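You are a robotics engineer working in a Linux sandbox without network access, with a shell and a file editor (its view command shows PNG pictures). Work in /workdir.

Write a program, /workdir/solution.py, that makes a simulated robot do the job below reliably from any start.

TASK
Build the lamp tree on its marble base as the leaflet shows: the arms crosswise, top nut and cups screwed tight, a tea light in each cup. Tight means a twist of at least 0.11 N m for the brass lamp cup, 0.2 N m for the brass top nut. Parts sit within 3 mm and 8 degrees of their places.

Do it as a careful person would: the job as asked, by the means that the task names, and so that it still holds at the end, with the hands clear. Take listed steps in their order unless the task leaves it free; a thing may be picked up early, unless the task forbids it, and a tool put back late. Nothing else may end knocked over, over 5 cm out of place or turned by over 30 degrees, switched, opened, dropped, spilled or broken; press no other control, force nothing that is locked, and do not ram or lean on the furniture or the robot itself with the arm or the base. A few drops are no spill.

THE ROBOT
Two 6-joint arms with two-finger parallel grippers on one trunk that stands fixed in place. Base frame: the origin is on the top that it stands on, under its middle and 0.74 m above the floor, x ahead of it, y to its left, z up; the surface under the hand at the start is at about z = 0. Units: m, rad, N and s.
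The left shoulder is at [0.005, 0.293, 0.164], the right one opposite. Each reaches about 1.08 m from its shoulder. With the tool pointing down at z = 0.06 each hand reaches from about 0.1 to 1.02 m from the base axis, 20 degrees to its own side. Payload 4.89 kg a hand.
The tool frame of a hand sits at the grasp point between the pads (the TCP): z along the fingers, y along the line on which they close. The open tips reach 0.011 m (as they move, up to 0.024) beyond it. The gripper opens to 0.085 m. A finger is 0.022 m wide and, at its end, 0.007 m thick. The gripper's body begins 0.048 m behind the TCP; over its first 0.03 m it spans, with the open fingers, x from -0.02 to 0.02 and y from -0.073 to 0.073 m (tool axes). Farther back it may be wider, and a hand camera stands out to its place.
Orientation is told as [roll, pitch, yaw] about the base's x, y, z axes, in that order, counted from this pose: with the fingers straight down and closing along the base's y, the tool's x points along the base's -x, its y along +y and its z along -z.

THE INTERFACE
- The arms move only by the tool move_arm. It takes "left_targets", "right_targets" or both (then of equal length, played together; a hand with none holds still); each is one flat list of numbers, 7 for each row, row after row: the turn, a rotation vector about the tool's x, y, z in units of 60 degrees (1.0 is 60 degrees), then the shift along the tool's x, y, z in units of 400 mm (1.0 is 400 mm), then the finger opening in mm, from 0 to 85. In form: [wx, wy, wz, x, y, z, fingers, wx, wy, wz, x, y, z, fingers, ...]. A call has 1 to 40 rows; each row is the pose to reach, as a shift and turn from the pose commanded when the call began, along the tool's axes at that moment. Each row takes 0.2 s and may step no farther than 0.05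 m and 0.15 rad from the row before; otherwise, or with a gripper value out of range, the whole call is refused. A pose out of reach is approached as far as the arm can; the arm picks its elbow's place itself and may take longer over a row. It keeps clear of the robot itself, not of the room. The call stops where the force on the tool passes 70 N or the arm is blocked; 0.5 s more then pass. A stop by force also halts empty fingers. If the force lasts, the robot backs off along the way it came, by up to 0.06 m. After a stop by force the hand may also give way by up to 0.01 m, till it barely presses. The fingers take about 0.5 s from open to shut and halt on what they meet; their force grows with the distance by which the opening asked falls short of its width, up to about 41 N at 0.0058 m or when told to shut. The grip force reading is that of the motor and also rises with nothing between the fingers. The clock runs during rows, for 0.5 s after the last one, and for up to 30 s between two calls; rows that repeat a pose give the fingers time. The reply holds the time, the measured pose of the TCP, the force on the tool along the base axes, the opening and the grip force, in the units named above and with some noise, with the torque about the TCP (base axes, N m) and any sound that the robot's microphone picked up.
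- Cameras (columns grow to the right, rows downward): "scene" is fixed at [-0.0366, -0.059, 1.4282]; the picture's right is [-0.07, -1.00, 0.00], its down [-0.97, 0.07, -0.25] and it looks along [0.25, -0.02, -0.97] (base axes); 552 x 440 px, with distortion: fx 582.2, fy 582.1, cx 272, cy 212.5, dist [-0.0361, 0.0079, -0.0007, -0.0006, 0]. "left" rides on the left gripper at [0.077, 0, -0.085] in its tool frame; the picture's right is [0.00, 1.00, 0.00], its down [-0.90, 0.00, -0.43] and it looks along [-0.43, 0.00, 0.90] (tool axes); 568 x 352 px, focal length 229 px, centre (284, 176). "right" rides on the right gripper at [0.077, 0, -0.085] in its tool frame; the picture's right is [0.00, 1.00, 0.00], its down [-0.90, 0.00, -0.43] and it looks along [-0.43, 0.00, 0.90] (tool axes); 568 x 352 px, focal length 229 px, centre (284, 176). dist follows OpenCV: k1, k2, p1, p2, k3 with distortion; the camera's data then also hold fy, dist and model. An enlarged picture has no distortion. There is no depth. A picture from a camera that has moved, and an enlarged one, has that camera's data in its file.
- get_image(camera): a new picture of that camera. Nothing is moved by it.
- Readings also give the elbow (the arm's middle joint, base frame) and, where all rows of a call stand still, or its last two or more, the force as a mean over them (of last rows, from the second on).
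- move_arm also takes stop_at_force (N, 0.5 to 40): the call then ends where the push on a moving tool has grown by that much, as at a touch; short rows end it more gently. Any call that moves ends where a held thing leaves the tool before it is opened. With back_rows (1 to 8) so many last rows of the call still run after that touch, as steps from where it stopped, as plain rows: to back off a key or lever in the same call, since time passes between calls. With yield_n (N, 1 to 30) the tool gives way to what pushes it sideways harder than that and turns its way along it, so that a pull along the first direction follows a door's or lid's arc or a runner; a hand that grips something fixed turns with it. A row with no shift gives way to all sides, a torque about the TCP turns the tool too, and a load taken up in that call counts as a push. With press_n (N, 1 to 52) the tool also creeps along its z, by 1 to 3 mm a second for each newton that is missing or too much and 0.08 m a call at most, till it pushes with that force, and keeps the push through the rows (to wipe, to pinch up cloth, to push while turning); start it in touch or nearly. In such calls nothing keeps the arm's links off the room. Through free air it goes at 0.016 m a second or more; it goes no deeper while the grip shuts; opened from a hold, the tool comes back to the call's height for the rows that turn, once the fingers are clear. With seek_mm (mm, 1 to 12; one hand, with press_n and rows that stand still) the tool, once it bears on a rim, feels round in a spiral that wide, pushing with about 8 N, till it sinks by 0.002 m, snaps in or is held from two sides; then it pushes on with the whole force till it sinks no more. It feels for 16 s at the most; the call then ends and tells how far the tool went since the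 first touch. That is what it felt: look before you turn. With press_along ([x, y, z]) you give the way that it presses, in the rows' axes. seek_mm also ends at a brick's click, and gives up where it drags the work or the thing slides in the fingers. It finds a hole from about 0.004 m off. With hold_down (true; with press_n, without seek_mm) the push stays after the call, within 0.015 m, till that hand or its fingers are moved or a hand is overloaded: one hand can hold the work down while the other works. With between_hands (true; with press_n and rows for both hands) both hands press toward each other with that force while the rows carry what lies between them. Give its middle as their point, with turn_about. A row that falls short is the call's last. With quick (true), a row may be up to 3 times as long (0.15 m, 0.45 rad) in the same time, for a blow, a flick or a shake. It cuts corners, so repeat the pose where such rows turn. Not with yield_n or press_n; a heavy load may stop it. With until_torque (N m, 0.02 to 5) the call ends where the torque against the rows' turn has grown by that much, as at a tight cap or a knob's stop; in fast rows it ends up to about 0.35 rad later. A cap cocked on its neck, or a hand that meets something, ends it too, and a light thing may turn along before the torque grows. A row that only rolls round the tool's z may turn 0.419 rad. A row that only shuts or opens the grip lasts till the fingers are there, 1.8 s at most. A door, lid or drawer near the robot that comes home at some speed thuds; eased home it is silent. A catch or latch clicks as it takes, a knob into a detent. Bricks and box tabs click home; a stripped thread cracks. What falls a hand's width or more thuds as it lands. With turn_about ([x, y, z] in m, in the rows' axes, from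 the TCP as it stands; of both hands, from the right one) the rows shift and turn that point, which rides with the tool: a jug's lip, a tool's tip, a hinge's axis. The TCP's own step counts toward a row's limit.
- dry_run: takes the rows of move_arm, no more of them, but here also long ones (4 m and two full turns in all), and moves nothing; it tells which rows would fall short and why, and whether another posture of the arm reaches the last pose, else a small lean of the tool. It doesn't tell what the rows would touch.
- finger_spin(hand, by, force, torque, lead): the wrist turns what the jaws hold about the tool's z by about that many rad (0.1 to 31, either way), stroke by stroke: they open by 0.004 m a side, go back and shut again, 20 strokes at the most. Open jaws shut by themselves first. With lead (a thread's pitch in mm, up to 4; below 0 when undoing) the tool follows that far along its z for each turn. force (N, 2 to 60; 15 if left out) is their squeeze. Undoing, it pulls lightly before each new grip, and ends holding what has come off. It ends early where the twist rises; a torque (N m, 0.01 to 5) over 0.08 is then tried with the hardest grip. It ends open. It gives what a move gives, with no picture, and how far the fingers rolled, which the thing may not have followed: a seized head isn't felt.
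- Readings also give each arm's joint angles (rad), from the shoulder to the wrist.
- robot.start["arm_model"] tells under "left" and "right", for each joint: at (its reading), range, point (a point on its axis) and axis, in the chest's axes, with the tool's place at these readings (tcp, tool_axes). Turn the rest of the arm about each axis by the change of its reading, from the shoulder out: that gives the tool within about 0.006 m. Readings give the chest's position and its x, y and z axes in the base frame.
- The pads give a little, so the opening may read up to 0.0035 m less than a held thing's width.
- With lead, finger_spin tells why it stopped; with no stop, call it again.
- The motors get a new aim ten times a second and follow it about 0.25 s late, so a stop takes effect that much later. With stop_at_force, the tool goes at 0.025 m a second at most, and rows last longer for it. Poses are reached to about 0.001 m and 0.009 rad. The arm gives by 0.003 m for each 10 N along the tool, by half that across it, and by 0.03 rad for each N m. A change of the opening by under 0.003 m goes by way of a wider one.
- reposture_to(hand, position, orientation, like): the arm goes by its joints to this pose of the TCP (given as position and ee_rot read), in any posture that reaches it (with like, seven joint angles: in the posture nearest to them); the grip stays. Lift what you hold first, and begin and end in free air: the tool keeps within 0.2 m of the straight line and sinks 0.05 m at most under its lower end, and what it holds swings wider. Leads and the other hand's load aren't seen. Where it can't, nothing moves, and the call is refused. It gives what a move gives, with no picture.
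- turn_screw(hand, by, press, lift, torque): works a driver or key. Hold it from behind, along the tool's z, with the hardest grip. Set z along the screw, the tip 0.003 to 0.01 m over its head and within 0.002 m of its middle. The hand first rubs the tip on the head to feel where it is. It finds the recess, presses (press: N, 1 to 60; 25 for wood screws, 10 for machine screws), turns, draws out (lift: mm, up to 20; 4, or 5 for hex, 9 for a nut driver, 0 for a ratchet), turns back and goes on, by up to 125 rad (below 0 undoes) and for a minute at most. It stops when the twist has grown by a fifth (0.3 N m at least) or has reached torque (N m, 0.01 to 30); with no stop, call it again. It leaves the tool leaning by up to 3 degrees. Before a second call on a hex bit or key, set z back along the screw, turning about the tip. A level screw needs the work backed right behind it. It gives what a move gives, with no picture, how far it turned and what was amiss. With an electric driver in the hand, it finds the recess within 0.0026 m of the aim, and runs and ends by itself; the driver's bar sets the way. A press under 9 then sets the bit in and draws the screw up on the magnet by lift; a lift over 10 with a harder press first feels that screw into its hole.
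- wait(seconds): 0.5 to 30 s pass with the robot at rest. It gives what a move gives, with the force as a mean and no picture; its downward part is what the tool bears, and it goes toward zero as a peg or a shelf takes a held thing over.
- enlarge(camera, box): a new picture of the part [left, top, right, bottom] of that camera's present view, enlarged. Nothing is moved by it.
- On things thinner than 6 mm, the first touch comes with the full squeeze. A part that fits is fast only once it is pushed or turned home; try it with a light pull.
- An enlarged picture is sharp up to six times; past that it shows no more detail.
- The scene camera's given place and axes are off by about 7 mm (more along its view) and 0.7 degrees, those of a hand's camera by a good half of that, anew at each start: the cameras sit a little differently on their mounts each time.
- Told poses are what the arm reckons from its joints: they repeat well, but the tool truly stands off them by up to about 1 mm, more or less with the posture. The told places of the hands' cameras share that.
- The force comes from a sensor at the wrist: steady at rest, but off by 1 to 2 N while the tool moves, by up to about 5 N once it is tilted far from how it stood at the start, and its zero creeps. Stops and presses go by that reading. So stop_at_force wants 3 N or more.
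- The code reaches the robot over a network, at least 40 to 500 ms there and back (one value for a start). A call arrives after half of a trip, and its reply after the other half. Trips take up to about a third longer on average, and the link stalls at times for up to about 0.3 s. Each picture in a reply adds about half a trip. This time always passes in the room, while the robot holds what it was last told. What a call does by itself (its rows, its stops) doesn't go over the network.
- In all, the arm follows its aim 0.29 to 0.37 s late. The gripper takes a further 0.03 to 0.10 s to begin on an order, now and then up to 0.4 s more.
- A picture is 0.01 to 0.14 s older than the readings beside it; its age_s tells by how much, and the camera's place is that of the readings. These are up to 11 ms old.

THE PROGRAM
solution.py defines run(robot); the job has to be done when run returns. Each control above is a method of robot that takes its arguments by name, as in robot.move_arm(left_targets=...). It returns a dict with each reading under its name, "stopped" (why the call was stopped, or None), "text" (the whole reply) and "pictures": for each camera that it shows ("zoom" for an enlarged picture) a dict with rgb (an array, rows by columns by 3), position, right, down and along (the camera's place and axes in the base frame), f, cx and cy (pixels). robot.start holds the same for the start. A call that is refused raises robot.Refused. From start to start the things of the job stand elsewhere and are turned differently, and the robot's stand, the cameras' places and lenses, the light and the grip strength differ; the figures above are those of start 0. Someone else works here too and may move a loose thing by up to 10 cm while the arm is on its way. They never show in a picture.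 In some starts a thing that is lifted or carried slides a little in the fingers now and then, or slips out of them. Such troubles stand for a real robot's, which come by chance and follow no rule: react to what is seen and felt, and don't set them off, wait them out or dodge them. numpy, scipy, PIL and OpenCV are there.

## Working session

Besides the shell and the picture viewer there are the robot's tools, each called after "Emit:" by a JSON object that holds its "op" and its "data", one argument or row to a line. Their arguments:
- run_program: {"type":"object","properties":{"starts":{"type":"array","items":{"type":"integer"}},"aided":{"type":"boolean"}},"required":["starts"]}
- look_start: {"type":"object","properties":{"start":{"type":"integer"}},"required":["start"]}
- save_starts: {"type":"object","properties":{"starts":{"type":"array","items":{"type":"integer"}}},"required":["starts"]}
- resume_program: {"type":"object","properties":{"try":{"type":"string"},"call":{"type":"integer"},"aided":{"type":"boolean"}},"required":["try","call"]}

Start 0 reads:
clock: 0.0
left_position: [0.5585, 0.0578, 0.3311]
left_ee_rot: [0.0, 0.0, 0.002]
left_ft_force: [0.0, 0.0, 0.0]
left_ft_torque: [0.0, 0.0, 0.0]
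left_grip_width: 0.0851
left_grasp_force: 0.1
left_joint angles: [0.41, 0.26, 0.0, 1.314, 1.574, 1.571, 0.41]
left_elbow: [0.158, 0.37, 0.575]
right_position: [0.4075, -0.3859, 0.354]
right_ee_rot: [0.0, 0.0, 0.0]
right_ft_force: [0.0, 0.0, 0.0]
right_ft_torque: [0.0, 0.0, 0.0]
right_grip_width: 0.0851
right_grasp_force: 0.0
right_joint angles: [-0.297, -0.405, 0.0, 1.871, 1.464, 1.571, -0.297]
right_elbow: [-0.098, -0.3638, 0.555]
chest position: [0.0001, -0.0001, 0.1638]
chest axes: [[1.0, 0.0004, 0.0], [-0.0004, 1.0, 0.0], [0.0, 0.0, 1.0]]
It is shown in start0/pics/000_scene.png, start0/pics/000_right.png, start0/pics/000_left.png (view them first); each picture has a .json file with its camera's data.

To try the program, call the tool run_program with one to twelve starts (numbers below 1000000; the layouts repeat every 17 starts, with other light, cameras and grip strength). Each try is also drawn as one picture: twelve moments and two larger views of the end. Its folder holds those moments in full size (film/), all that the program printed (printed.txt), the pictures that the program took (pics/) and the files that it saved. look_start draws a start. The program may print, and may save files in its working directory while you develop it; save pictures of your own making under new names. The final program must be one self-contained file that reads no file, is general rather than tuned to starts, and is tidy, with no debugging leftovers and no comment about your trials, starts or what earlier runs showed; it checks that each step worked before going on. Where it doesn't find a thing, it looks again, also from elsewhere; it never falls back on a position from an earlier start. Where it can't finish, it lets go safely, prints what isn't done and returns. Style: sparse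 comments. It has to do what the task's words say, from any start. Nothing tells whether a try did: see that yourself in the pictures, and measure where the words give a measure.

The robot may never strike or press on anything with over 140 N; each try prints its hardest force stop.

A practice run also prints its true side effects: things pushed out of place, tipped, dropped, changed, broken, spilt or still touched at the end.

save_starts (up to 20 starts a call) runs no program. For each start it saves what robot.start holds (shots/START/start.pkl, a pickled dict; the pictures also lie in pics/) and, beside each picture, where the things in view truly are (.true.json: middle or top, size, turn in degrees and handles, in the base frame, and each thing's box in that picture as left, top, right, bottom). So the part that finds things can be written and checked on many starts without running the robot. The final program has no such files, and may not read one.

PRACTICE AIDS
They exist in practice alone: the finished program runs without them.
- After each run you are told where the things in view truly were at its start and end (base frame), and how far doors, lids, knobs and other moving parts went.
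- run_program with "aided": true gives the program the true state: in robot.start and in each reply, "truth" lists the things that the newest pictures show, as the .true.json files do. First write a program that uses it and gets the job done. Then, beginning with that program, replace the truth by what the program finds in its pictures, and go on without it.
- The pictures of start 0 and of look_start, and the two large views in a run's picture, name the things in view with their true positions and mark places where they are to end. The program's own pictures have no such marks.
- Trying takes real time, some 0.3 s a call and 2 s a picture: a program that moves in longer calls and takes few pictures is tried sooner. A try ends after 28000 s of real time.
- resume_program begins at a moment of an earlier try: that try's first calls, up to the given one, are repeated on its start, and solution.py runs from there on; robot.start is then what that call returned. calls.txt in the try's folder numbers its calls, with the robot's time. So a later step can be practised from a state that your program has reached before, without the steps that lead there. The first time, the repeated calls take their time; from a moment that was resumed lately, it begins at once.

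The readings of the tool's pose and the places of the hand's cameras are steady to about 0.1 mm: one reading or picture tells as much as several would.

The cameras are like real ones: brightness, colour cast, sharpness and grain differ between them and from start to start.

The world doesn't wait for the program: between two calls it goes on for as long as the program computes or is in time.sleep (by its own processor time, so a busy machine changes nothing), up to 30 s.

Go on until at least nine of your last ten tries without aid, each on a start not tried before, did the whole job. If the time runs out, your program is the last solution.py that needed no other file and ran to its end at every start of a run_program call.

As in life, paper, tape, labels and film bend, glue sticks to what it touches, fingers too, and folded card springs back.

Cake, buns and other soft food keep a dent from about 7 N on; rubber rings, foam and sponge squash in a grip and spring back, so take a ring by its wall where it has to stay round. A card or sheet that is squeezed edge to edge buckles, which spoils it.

```bash
cd /workdir; ls -laR . | head -50; cat start0/pics/*.json; nproc; free -g; python3 -c "import cv2, scipy, numpy, sys; print(cv2.__version__, scipy.__version__, numpy.__version__, sys.version)"
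```

```text
.:
total 16
drwxr-xr-x  4 agent agent 4096 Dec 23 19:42 .
drwxr-xr-x 22 root  root  4096 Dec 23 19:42 ..
drwxr-xr-x  2 agent agent 4096 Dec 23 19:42 pics
drwxr-xr-x  3 agent agent 4096 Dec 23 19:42 start0

./pics:
total 8
drwxr-xr-x 2 agent agent 4096 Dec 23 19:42 .
drwxr-xr-x 4 agent agent 4096 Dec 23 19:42 ..

./start0:
total 12
drwxr-xr-x 3 agent agent 4096 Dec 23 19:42 .
drwxr-xr-x 4 agent agent 4096 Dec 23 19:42 ..
drwxr-xr-x 2 agent agent 4096 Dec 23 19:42 pics

./start0/pics:
total 900
drwxr-xr-x 2 agent agent   4096 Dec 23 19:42 .
drwxr-xr-x 3 agent agent   4096 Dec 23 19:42 ..
-rw-r--r-- 1 agent agent    196 Jan  1  1970 000_left.json
-rw-r--r-- 1 agent agent 231012 Jan  1  1970 000_left.png
-rw-r--r-- 1 agent agent    195 Jan  1  1970 000_right.json
-rw-r--r-- 1 agent agent 325819 Jan  1  1970 000_right.png
-rw-r--r-- 1 agent agent    280 Jan  1  1970 000_scene.json
-rw-r--r-- 1 agent agent 339125 Jan  1  1970 000_scene.png
{"position": [0.4816, 0.0579, 0.4166], "right": [-0.0014, 1.0, -0.0003], "down": [0.9028, 0.0014, 0.4301], "along": [0.4301, 0.0004, -0.9028], "f": 229.2, "cx": 284.0, "cy": 176.0, "age_s": 0.118}{"position": [0.3309, -0.3862, 0.4383], "right": [-0.001, 1.0, 0.0003], "down": [0.9024, 0.0008, 0.4309], "along": [0.4309, 0.0007, -0.9024], "f": 229.2, "cx": 284.0, "cy": 176.0, "age_s": 0.118}{"position": [-0.0366, -0.059, 1.4282], "right": [-0.0709, -0.9975, 0.0], "down": [-0.9657, 0.0686, -0.2503], "along": [0.2497, -0.0178, -0.9682], "f": 582.2, "cx": 272.0, "cy": 212.5, "fy": 582.1, "dist": [-0.0361, 0.0079, -0.0007, -0.0006, 0], "model": "radial", "age_s": 0.108}2
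               total        used        free      shared  buff/cache   available
Mem:               3           0           3           0           0           3
Swap:              0           0           0
4.12.0 1.16.1 2.3.5 3.13.15 (main, Aug  5 2026, 12:25:43) [GCC 15.3.0]
```

View /workdir/start0/pics/000_scene.png

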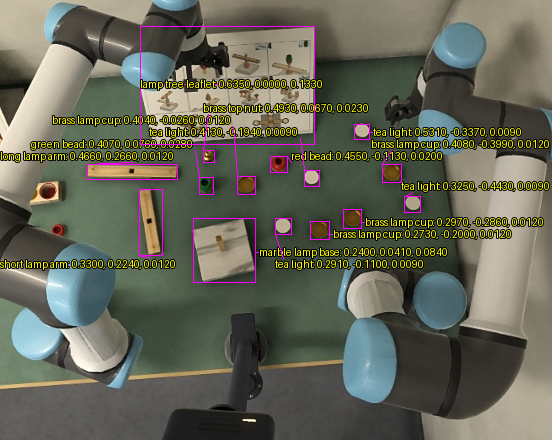

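View /workdir/start0/pics/000_left.png

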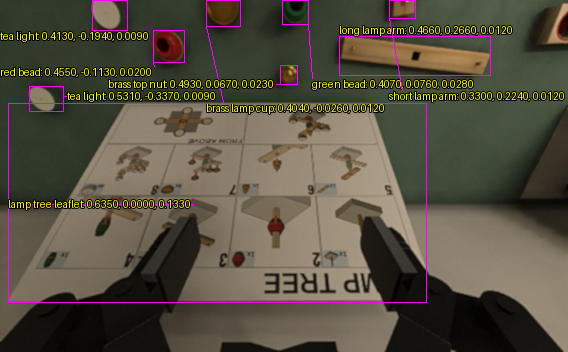

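View /workdir/start0/pics/000_right.png

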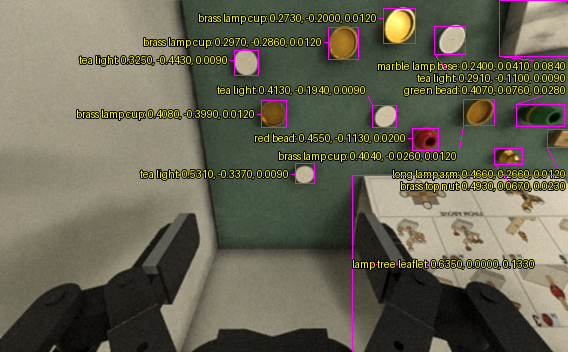

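Emit:
{"op": "save_starts", "data": {
  "starts": [0,1,2,3,4,5,6,7,8,9,10,11,12,13,14,15,16]
}}

```text
shots/0: start.pkl, pics/000_scene.true.json, pics/000_right.true.json, pics/000_left.true.json
shots/1: start.pkl, pics/000_scene.true.json, pics/000_right.true.json, pics/000_left.true.json
shots/2: start.pkl, pics/000_scene.true.json, pics/000_right.true.json, pics/000_left.true.json
shots/3: start.pkl, pics/000_scene.true.json, pics/000_right.true.json, pics/000_left.true.json
shots/4: start.pkl, pics/000_scene.true.json, pics/000_right.true.json, pics/000_left.true.json
shots/5: start.pkl, pics/000_scene.true.json, pics/000_right.true.json, pics/000_left.true.json
shots/6: start.pkl, pics/000_scene.true.json, pics/000_right.true.json, pics/000_left.true.json
shots/7: start.pkl, pics/000_scene.true.json, pics/000_right.true.json, pics/000_left.true.json
shots/8: start.pkl, pics/000_scene.true.json, pics/000_right.true.json, pics/000_left.true.json
shots/9: start.pkl, pics/000_scene.true.json, pics/000_right.true.json, pics/000_left.true.json
shots/10: start.pkl, pics/000_scene.true.json, pics/000_right.true.json, pics/000_left.true.json
shots/11: start.pkl, pics/000_scene.true.json, pics/000_right.true.json, pics/000_left.true.json
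shots/12: start.pkl, pics/000_scene.true.json, pics/000_right.true.json, pics/000_left.true.json
shots/13: start.pkl, pics/000_scene.true.json, pics/000_right.true.json, pics/000_left.true.json
shots/14: start.pkl, pics/000_scene.true.json, pics/000_right.true.json, pics/000_left.true.json
shots/15: start.pkl, pics/000_scene.true.json, pics/000_right.true.json, pics/000_left.true.json
shots/16: start.pkl, pics/000_scene.true.json, pics/000_right.true.json, pics/000_left.true.json
```

```bash
cd /workdir; ls -R shots/0; cat shots/0/pics/000_scene.true.json; echo; python3 -c "
import pickle
s=pickle.load(open('shots/0/start.pkl','rb'))
for k,v in s.items():
    if k=='pictures':
        for c,p in v.items(): print(c,{a:(b if a!='rgb' else b.shape) for a,b in p.items()})
    else: print(k,repr(v))
"
```

```text
shots/0:
pics
start.pkl

shots/0/pics:
000_left.json
000_left.png
000_left.true.json
000_right.json
000_right.png
000_right.true.json
000_scene.json
000_scene.png
000_scene.true.json
{"time_s": 0.0, "things": [{"name": "marble lamp base", "centre": [0.24, 0.041, 0.084], "size": [0.13, 0.13, 0.168], "yaw": 9.0, "tilt": 0, "foot_top_z": [0.0, 0.168], "box": [193, 218, 255, 282]}, {"name": "red bead", "centre": [0.455, -0.113, 0.02], "size": [0.042, 0.042, 0.04], "yaw": -78.0, "tilt": 0, "foot_top_z": [0.0, 0.04], "box": [270, 156, 287, 172]}, {"name": "long lamp arm", "centre": [0.466, 0.266, 0.012], "size": [0.232, 0.03, 0.023], "yaw": -96.0, "tilt": 0, "foot_top_z": [0.0, 0.023], "box": [87, 164, 177, 179]}, {"name": "tea light", "centre": [0.325, -0.443, 0.009], "size": [0.038, 0.038, 0.018], "yaw": -79.0, "tilt": 0, "foot_top_z": [0.0, 0.018], "box": [404, 196, 420, 212]}, {"name": "tea light", "centre": [0.291, -0.11, 0.009], "size": [0.038, 0.038, 0.018], "yaw":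 -174.0, "tilt": 0, "foot_top_z": [0.0, 0.018], "box": [275, 218, 291, 234]}, {"name": "green bead", "centre": [0.407, 0.076, 0.028], "size": [0.036, 0.036, 0.055], "yaw": 136.0, "tilt": 0, "foot_top_z": [0.0, 0.055], "box": [199, 177, 213, 194]}, {"name": "short lamp arm", "centre": [0.33, 0.224, 0.012], "size": [0.168, 0.03, 0.023], "yaw": 8.0, "tilt": 0, "foot_top_z": [0.0, 0.023], "box": [139, 189, 162, 255]}, {"name": "tea light", "centre": [0.531, -0.337, 0.009], "size": [0.038, 0.038, 0.018], "yaw": 42.0, "tilt": 0, "foot_top_z": [0.0, 0.018], "box": [354, 124, 369, 139]}, {"name": "tea light", "centre": [0.413, -0.194, 0.009], "size": [0.038, 0.038, 0.018], "yaw": 24.0, "tilt": 0, "foot_top_z": [0.0, 0.018], "box": [304, 170, 319, 186]}, {"name": "brass lamp cup", "centre": [0.408, -0.399, 0.012], "size": [0.046, 0.046, 0.023], "yaw": 79.0, "tilt": 0, "foot_top_z": [0.0, 0.023], "box": [382, 164, 401, 182]}, {"name": "brass lamp cup", "centre": [0.273, -0.2, 0.012], "size": [0.046, 0.046, 0.023], "yaw": 55.0, "tilt": 0, "foot_top_z": [0.0, 0.023], "box": [310, 221, 329, 239]}, {"name": "brass lamp cup", "centre": [0.297, -0.286, 0.012], "size": [0.046, 0.046, 0.023], "yaw": 93.0, "tilt": 0, "foot_top_z": [0.0, 0.023], "box": [343, 209, 361, 228]}, {"name": "brass lamp cup", "centre": [0.404, -0.026, 0.012], "size": [0.046, 0.046, 0.023], "yaw": 145.0, "tilt": 0, "foot_top_z": [0.0, 0.023], "box": [237, 176, 255, 194]}, {"name": "brass top nut", "centre": [0.493, 0.067, 0.023], "size": [0.027, 0.027, 0.046], "yaw": -28.0, "tilt": 0, "foot_top_z": [0.0, 0.046], "box": [203, 150, 214, 162]}, {"name": "lamp tree leaflet", "centre": [0.635, 0.0, 0.133], "size": [0.42, 0.193, 0.265], "yaw": -90.0, "tilt": 0, "foot_top_z": [0.0, 0.265], "box": [140, 26, 314, 144]}]}
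stopped None
text 'clock: 0.0\nleft_position: [0.5585, 0.0578, 0.3311]\nleft_ee_rot: [0.0, 0.0, 0.002]\nleft_ft_force: [0.0, 0.0, 0.0]\nleft_ft_torque: [0.0, 0.0, 0.0]\nleft_grip_width: 0.0851\nleft_grasp_force: 0.1\nleft_joint angles: [0.41, 0.26, 0.0, 1.314, 1.574, 1.571, 0.41]\nleft_elbow: [0.158, 0.37, 0.575]\nright_position: [0.4075, -0.3859, 0.354]\nright_ee_rot: [0.0, 0.0, 0.0]\nright_ft_force: [0.0, 0.0, 0.0]\nright_ft_torque: [0.0, 0.0, 0.0]\nright_grip_width: 0.0851\nright_grasp_force: 0.0\nright_joint angles: [-0.297, -0.405, 0.0, 1.871, 1.464, 1.571, -0.297]\nright_elbow: [-0.098, -0.3638, 0.555]\nchest position: [0.0001, -0.0001, 0.1638]\nchest axes: [[1.0, 0.0004, 0.0], [-0.0004, 1.0, 0.0], [0.0, 0.0, 1.0]]'
clock 0.0
left_position [0.5585, 0.0578, 0.3311]
left_ee_rot [0.0, 0.0, 0.002]
left_ft_force [0.0, 0.0, 0.0]
left_ft_torque [0.0, 0.0, 0.0]
left_grip_width 0.0851
left_grasp_force 0.1
left_joint angles [0.41, 0.26, 0.0, 1.314, 1.574, 1.571, 0.41]
left_elbow [0.158, 0.37, 0.575]
right_position [0.4075, -0.3859, 0.354]
right_ee_rot [0.0, 0.0, 0.0]
right_ft_force [0.0, 0.0, 0.0]
right_ft_torque [0.0, 0.0, 0.0]
right_grip_width 0.0851
right_grasp_force 0.0
right_joint angles [-0.297, -0.405, 0.0, 1.871, 1.464, 1.571, -0.297]
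right_elbow [-0.098, -0.3638, 0.555]
chest position [0.0001, -0.0001, 0.1638]
chest axes [[1.0, 0.0004, 0.0], [-0.0004, 1.0, 0.0], [0.0, 0.0, 1.0]]
scene {'position': array([-0.0366, -0.059 ,  1.4282]), 'right': array([-0.0709, -0.9975,  0.    ]), 'down': array([-0.9657,  0.0686, -0.2503]), 'along': array([ 0.2497, -0.0178, -0.9682]), 'f': 582.2, 'cx': 272.0, 'cy': 212.5, 'fy': 582.1, 'dist': array([-0.0361,  0.0079, -0.0007, -0.0006,  0.    ]), 'model': 'radial', 'age_s': 0.108, 'rgb': (440, 552, 3)}
right {'position': array([ 0.3309, -0.3862,  0.4383]), 'right': array([-1.e-03,  1.e+00,  3.e-04]), 'down': array([9.024e-01, 8.000e-04, 4.309e-01]), 'along': array([ 4.309e-01,  7.000e-04, -9.024e-01]), 'f': 229.2, 'cx': 284.0, 'cy': 176.0, 'age_s': 0.118, 'rgb': (352, 568, 3)}
left {'position': array([0.4816, 0.0579, 0.4166]), 'right': array([-1.4e-03,  1.0e+00, -3.0e-04]), 'down': array([0.9028, 0.0014, 0.4301]), 'along': array([ 4.301e-01,  4.000e-04, -9.028e-01]), 'f': 229.2, 'cx': 284.0, 'cy': 176.0, 'age_s': 0.118, 'rgb': (352, 568, 3)}
arm_model {'left': {'at': [0.4098, 0.26075, 0.0, 1.31388, 1.57446, 1.57062, 0.41033], 'range': [[-2.96706, 2.96706], [-1.65806, 1.95477], [0.0, 0.0], [0.03491, 2.86234], [-1.15192, 4.76475], [-2.96706, 2.96706], [-3.05433, 3.05433]], 'point': [[0.06, 0.42, 0.0], [0.005, 0.2934, 0.0], [0.005, 0.2934, 0.0], [0.1577, 0.3699, 0.4107], [0.5173, 0.2138, 0.4092], [0.4667, 0.0973, 0.4092], [0.5584, 0.0574, 0.3092]], 'axis': [[0.0, 0.0, -1.0], [0.3984, 0.9172, 0.0], [0.0, 0.0, 0.0], [0.3984, 0.9172, 0.0], [-0.3984, -0.9172, 0.0], [0.9172, -0.3984, -0.0001], [0.0001, 0.0001, 1.0]], 'slides': [False, False, False, False, False, False, False], 'tcp': [0.5584, 0.0574, 0.1671], 'tool_axes': [[-1.0, -0.0006, 0.0001], [-0.0006, 1.0, -0.0001], [-0.0001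, -0.0001, -1.0]]}, 'right': {'at': [-0.29706, -0.40579, 0.0, 1.87047, 1.46503, 1.5701, -0.29723], 'range': [[-2.96706, 2.96706], [-1.65806, 1.95477], [0.0, 0.0], [0.03491, 2.86234], [-1.15192, 4.76475], [-2.96706, 2.96706], [-3.05433, 3.05433]], 'point': [[0.06, -0.42, 0.0], [0.1004, -0.288, 0.0], [0.1004, -0.288, 0.0], [-0.0984, -0.3642, 0.3905], [0.2744, -0.4783, 0.4321], [0.3115, -0.3568, 0.4321], [0.4072, -0.3861, 0.3321]], 'axis': [[0.0, 0.0, 1.0], [0.2926, 0.9562, 0.0], [0.0, 0.0, 0.0], [0.2926, 0.9562, 0.0], [-0.2926, -0.9562, 0.0], [-0.9562, 0.2926, -0.0005], [0.0006, 0.0005, -1.0]], 'slides': [False, False, False, False, False, False, False], 'tcp': [0.4073, -0.386, 0.1901], 'tool_axes': [[-1.0, -0.0002, -0.0006], [-0.0002, 1.0, 0.0005], [0.0006, 0.0005, -1.0]]}}
```

```bash
cd /workdir; cat > solution.py <<'EOF'
import numpy as np
from PIL import Image
def run(robot):
    print([m for m in dir(robot) if not m.startswith('_')])
    r = robot.enlarge(camera='left', box=[0,90,430,310])
    print(r['text']); print({k:(v if k!='rgb' else v.shape) for k,v in r['pictures']['zoom'].items()})
    # move the left hand out of the way
    rows=[]
    for i in range(1,9):
        rows += [0,0,0, 0,0.04*i/0.4,0,85]
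    r = robot.move_arm(left_targets=rows)
    print(r['text'], r.keys(), r['pictures'].keys())
    r = robot.enlarge(camera='scene', box=[135,20,320,150])
    print({k:(v if k!='rgb' else v.shape) for k,v in r['pictures']['zoom'].items()})
    r = robot.enlarge(camera='scene', box=[135,20,230,95])
    r = robot.enlarge(camera='scene', box=[225,20,320,95])
    r = robot.enlarge(camera='scene', box=[135,75,230,150])
    r = robot.enlarge(camera='scene', box=[225,75,320,150])
    r = robot.enlarge(camera='scene', box=[80,140,270,290])
    r = robot.enlarge(camera='scene', box=[230,110,430,260])
    r = robot.enlarge(camera='scene', box=[0,150,120,260])
    r = robot.get_image(camera='scene')
    print(r.keys(), r['text'])
EOF
python3 - <<'EOF'
import json
from PIL import Image
W=Image.new('RGB',(552*4,440*5))
for s in range(17):
    im=Image.open(f'/workdir/shots/{s}/pics/000_scene.png'); W.paste(im,((s%4)*552,(s//4)*440))
W.crop((0,0,552*4,440*2)).save('/tmp/a.png'); W.crop((0,880,552*4,440*5)).save('/tmp/b.png')
EOF
```

```text
(no output)
```

Emit:
{"op": "run_program", "data": {
  "starts": [0],
  "aided": true
}}

```text
start 0: the program ran to its end; ended at 5 s after 11 calls; force stops 0; side effects: none; picture: runs/002_start0/film.png
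truly, at the start (base frame, m): marble lamp base middle [0.24, 0.041, 0.084], turned 9.0 degrees; red bead middle [0.455, -0.113, 0.02], turned -78.0 degrees; long lamp arm middle [0.466, 0.266, 0.012], turned -96.0 degrees; tea light middle [0.325, -0.443, 0.009], turned -79.0 degrees; tea light middle [0.291, -0.11, 0.009], turned -174.0 degrees; green bead middle [0.407, 0.076, 0.028], turned 136.0 degrees; short lamp arm middle [0.33, 0.224, 0.012], turned 8.0 degrees; tea light middle [0.531, -0.337, 0.009], turned 42.0 degrees; tea light middle [0.413, -0.194, 0.009], turned 24.0 degrees; brass lamp cup middle [0.408, -0.399, 0.012], turned 79.0 degrees; brass lamp cup middle [0.273, -0.2, 0.012], turned 55.0 degrees; brass lamp cup middle [0.297, -0.286, 0.012], turned 93.0 degrees; brass lamp cup middle [0.404, -0.026, 0.012], turned 145.0 degrees; brass top nut middle [0.493, 0.067, 0.023], turned -28.0 degrees; lamp tree leaflet middle [0.635, 0.0, 0.133], turned -90.0 degrees
truly, at the end (base frame, m): marble lamp base middle [0.24, 0.041, 0.084], turned 9.0 degrees; red bead middle [0.455, -0.113, 0.02], turned -78.0 degrees; long lamp arm middle [0.466, 0.266, 0.012], turned -96.0 degrees; tea light middle [0.325, -0.443, 0.009], turned -79.0 degrees; tea light middle [0.291, -0.11, 0.009], turned -174.0 degrees; green bead middle [0.407, 0.076, 0.028], turned 136.0 degrees; short lamp arm middle [0.33, 0.224, 0.012], turned 8.0 degrees; tea light middle [0.531, -0.337, 0.009], turned 42.0 degrees; tea light middle [0.413, -0.194, 0.009], turned 24.0 degrees; brass lamp cup middle [0.408, -0.399, 0.012], turned 79.0 degrees; brass lamp cup middle [0.273, -0.2, 0.012], turned 55.0 degrees; brass lamp cup middle [0.297, -0.286, 0.012], turned 93.0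 degrees; brass lamp cup middle [0.404, -0.026, 0.012], turned 145.0 degrees; brass top nut middle [0.493, 0.067, 0.023], turned -28.0 degrees; painted pine box middle [0.423, 0.5, 0.013], turned -88.0 degrees; painted swivel lid middle [0.422, 0.589, 0.03], turned to 130.0 degrees (shut 0.0, open 135.0)
truly, parts that move: painted swivel lid turns from 0 (shut) to 135 (open) degrees: 130 at the start, 130 to 130 on the way, 130 at the end
['Refused', 'start']
1.32 times; it has an f, cx and cy of its own
{'position': array([0.4815, 0.0577, 0.4165]), 'right': array([-1.e-03,  1.e+00, -4.e-04]), 'down': array([0.9031, 0.0011, 0.4294]), 'along': array([ 4.294e-01,  1.000e-04, -9.031e-01]), 'f': 302.8, 'cx': 375.1, 'cy': 144.3, 'age_s': 0.118, 'rgb': (352, 568, 3)}
clock: 2.6
left_position: [0.5579, 0.3779, 0.331]
left_ee_rot: [-0.004, 0.0, 0.0]
left_ft_force: [-0.1, 0.0, 0.2]
left_ft_torque: [0.02, -0.04, -0.02]
left_grip_width: 0.0851
left_grasp_force: 0.2
left_joint angles: [-0.188, -0.024, 0.0, 1.635, 1.611, 1.567, -0.188]
left_elbow: [0.0509, 0.411, 0.5889]
right_position: [0.4075, -0.3858, 0.354]
right_ee_rot: [0.0, 0.0, 0.0]
right_ft_force: [-0.2, -0.1, -0.1]
right_ft_torque: [0.01, -0.03, 0.0]
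right_grip_width: 0.0851
right_grasp_force: 0.1
right_joint angles: [-0.297, -0.405, 0.0, 1.871, 1.466, 1.569, -0.297]
right_elbow: [-0.098, -0.3638, 0.555]
left joints allow a turn about the tool's z of: [2.793, -3.142]
chest position: [0.0001, -0.0001, 0.1638]
chest axes: [[1.0, 0.0001, 0.0], [-0.0001, 1.0, 0.0], [0.0, 0.0, 1.0]] dict_keys(['stopped', 'text', 'clock', 'left_position', 'left_ee_rot', 'left_ft_force', 'left_ft_torque', 'left_grip_width', 'left_grasp_force', 'left_joint angles', 'left_elbow', 'right_position', 'right_ee_rot', 'right_ft_force', 'right_ft_torque', 'right_grip_width', 'right_grasp_force', 'right_joint angles', 'right_elbow', "left joints allow a turn about the tool's z of", 'chest position', 'chest axes', 'truth', 'pictures']) dict_keys([])
{'position': array([-0.0366, -0.059 ,  1.4282]), 'right': array([-0.0709, -0.9975,  0.    ]), 'down': array([-0.9657,  0.0686, -0.2503]), 'along': array([ 0.2497, -0.0178, -0.9682]), 'f': 1728.9, 'cx': 408.7, 'cy': 601.4, 'age_s': 0.103, 'rgb': (443, 552, 3)}
dict_keys(['stopped', 'text', 'taken', 'truth', 'pictures']) taken
```

View /tmp/a.png

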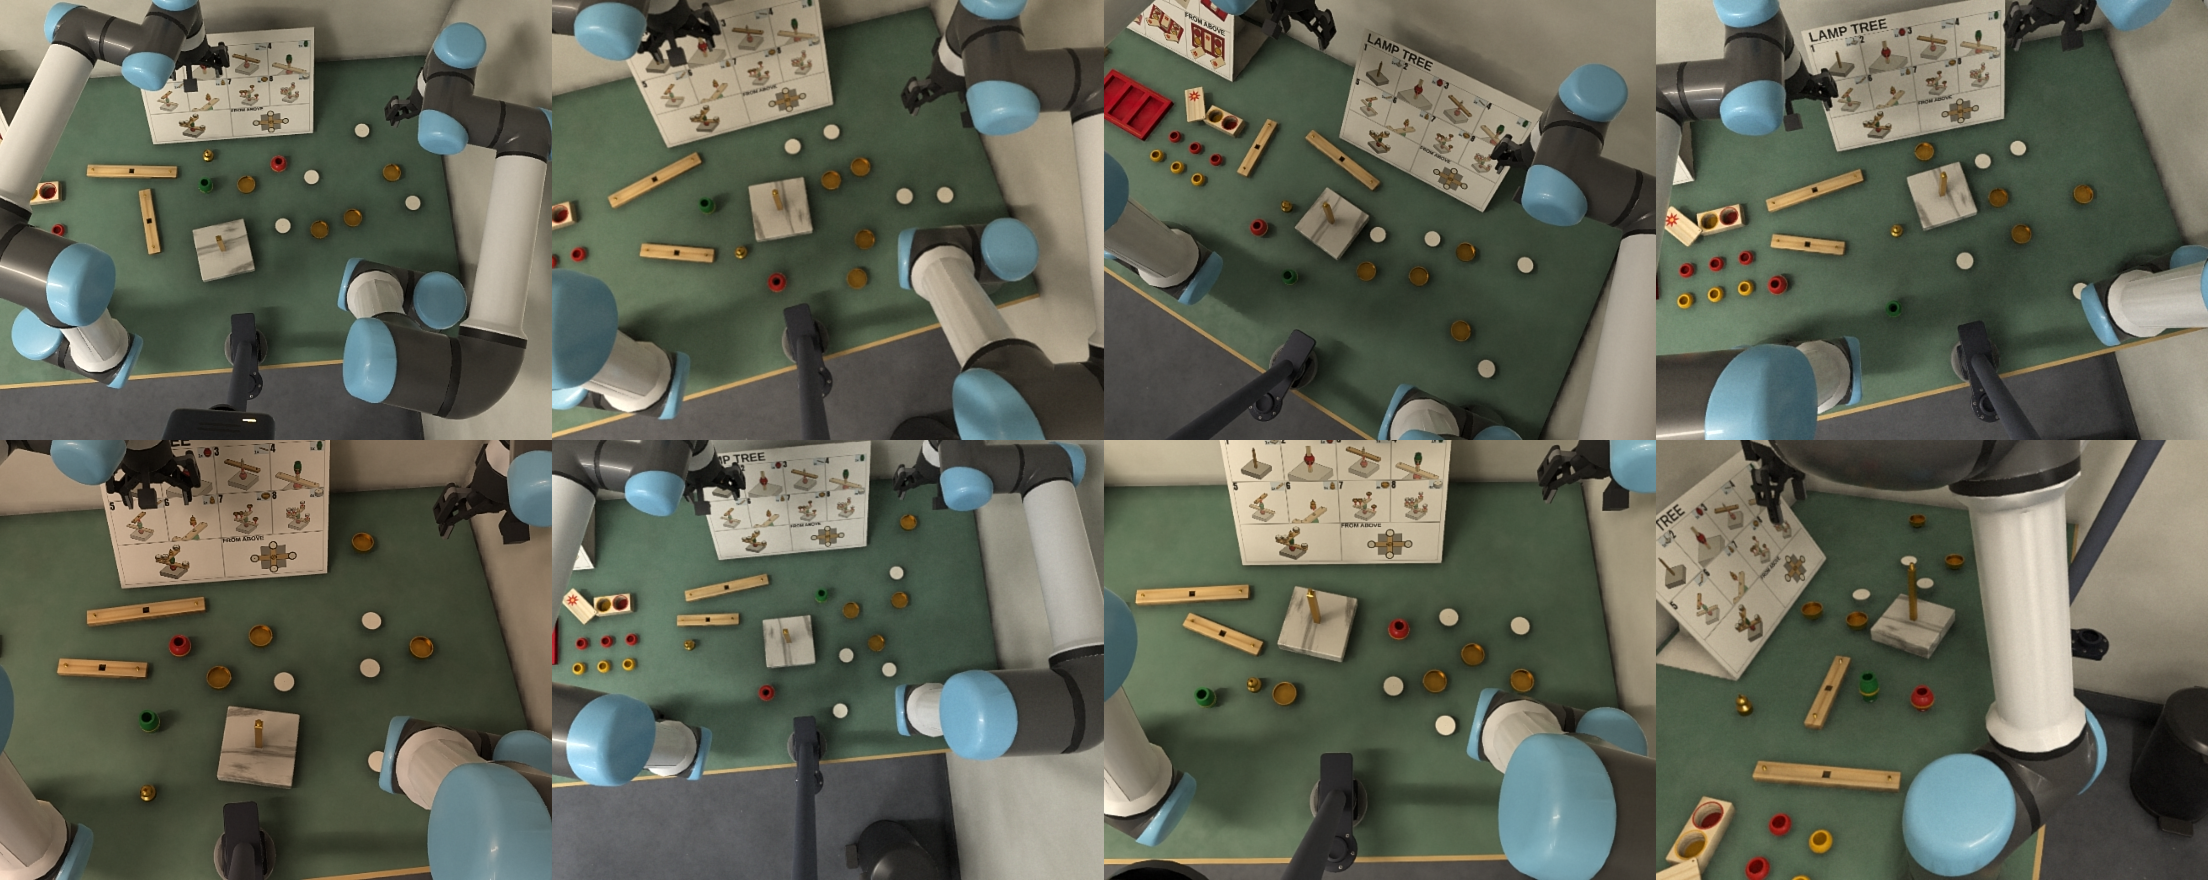

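View /tmp/b.png

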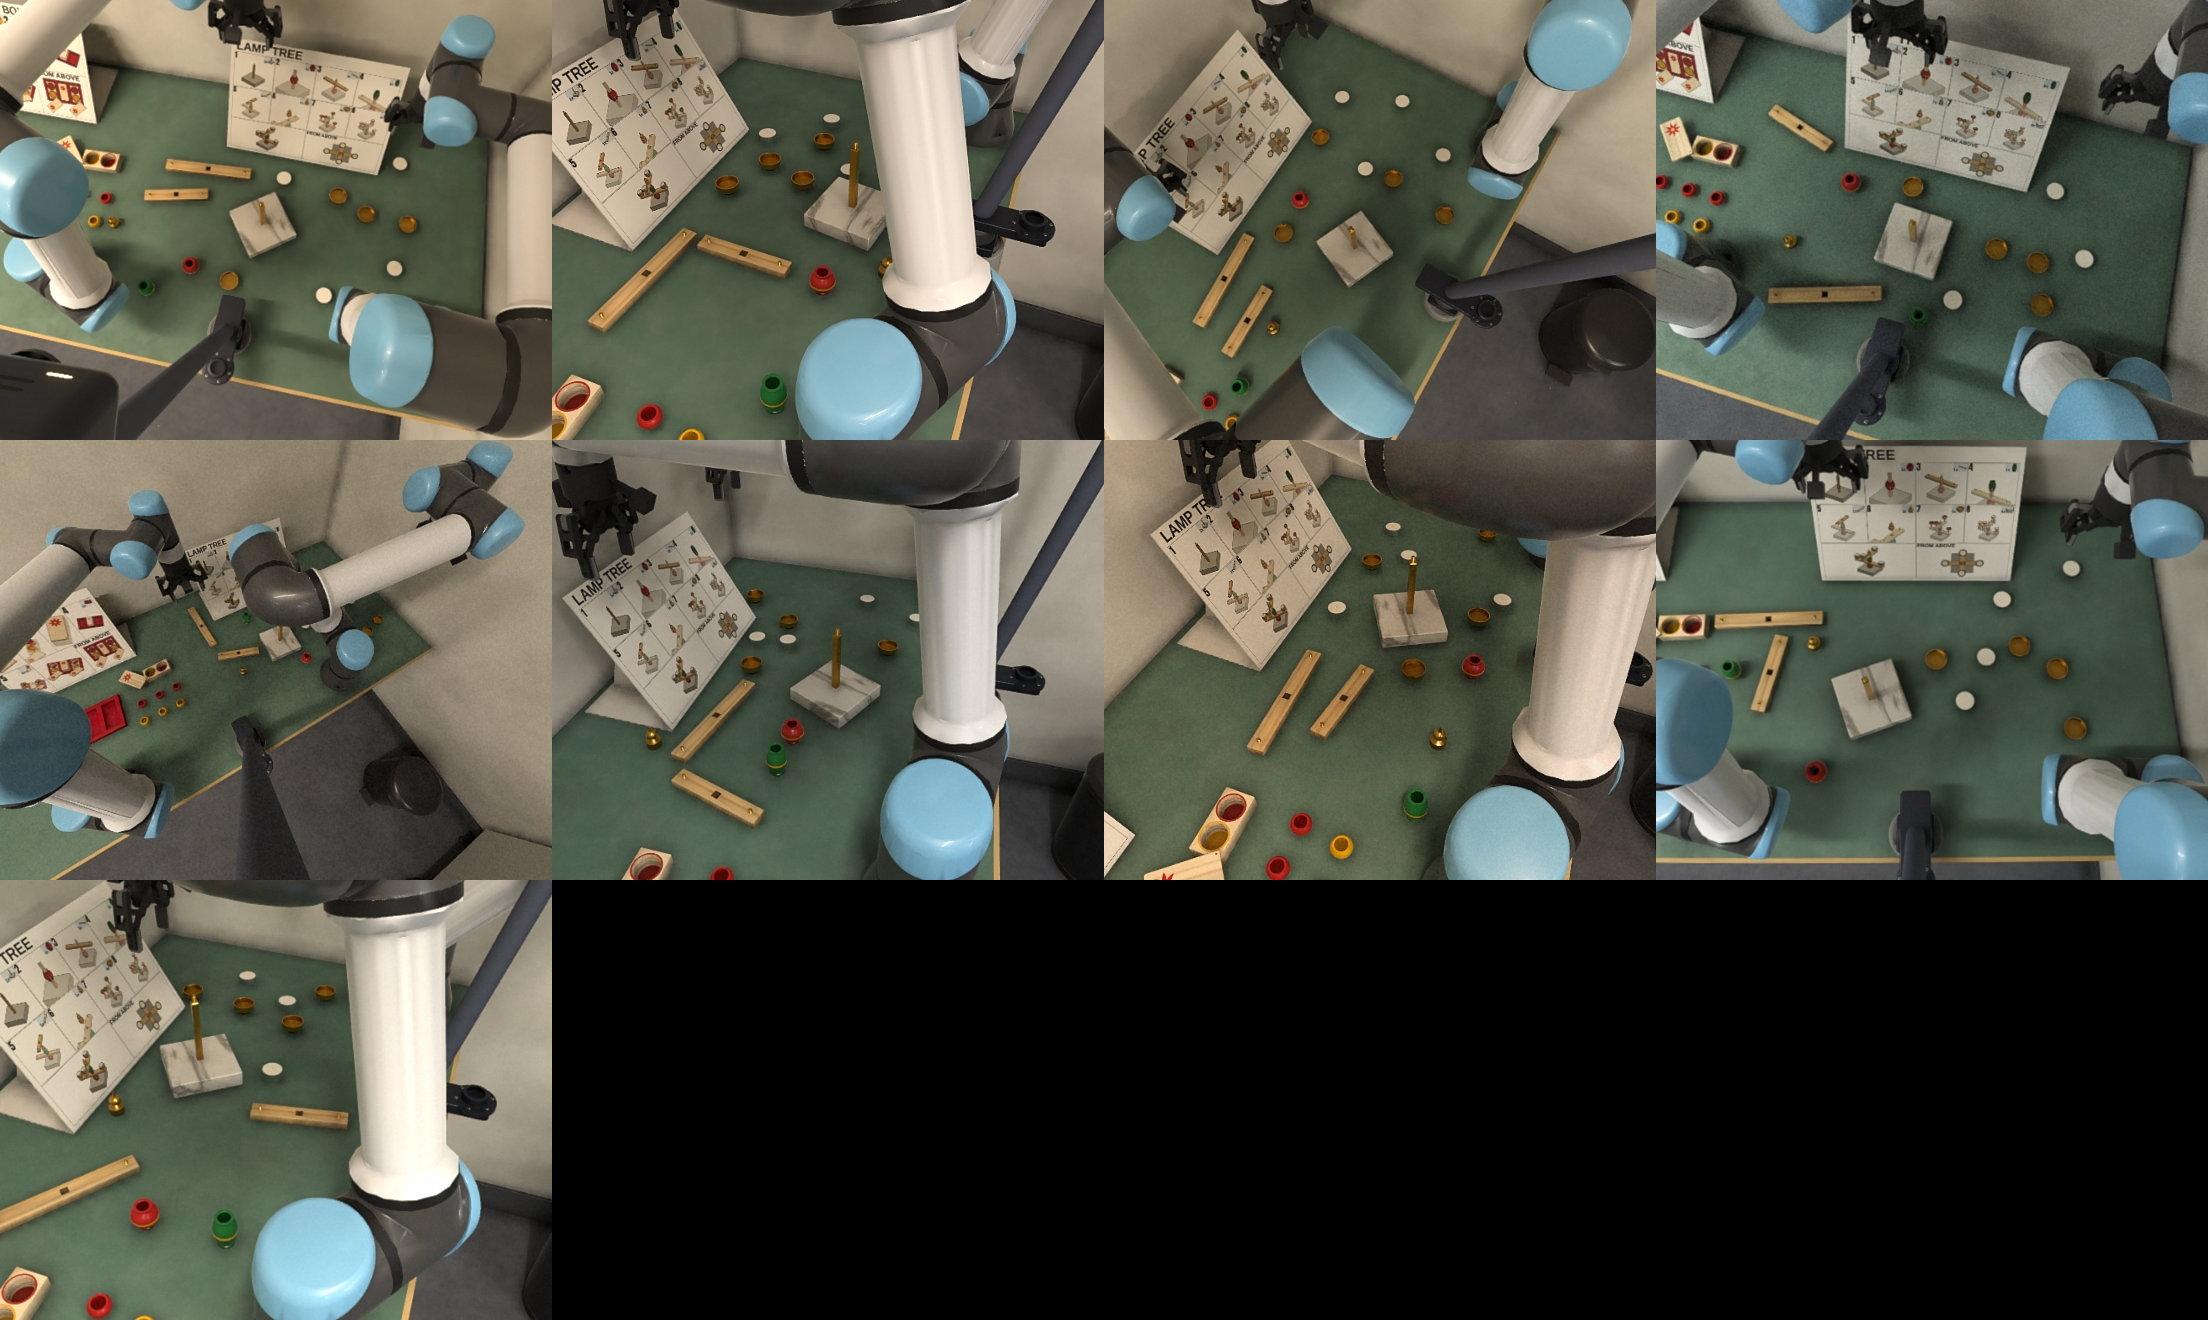

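```bash
cd /workdir; ls -R runs/002_start0 | head -60; cat runs/002_start0/calls.txt
```

```text
runs/002_start0:
calls.txt
film
film.png
pics
printed.txt
solution.py

runs/002_start0/film:
00_0s.png
01_0s.png
02_0s.png
03_5s.png
04_5s.png
05_5s.png
06_5s.png
07_5s.png
08_5s.png
09_5s.png
10_5s.png
11_5s.png

runs/002_start0/pics:
000_left.json
000_left.png
000_right.json
000_right.png
000_scene.json
000_scene.png
001_zoom.json
001_zoom.png
003_zoom.json
003_zoom.png
004_zoom.json
004_zoom.png
005_zoom.json
005_zoom.png
006_zoom.json
006_zoom.png
007_zoom.json
007_zoom.png
008_zoom.json
008_zoom.png
009_zoom.json
009_zoom.png
010_zoom.json
010_zoom.png
011_scene.json
011_scene.png
1 0.1 s enlarge
2 2.6 s move_arm
3 2.7 s enlarge
4 2.9 s enlarge
5 3.2 s enlarge
6 3.4 s enlarge
7 3.6 s enlarge
8 3.8 s enlarge
9 4.1 s enlarge
10 4.3 s enlarge
11 4.5 s get_image
```

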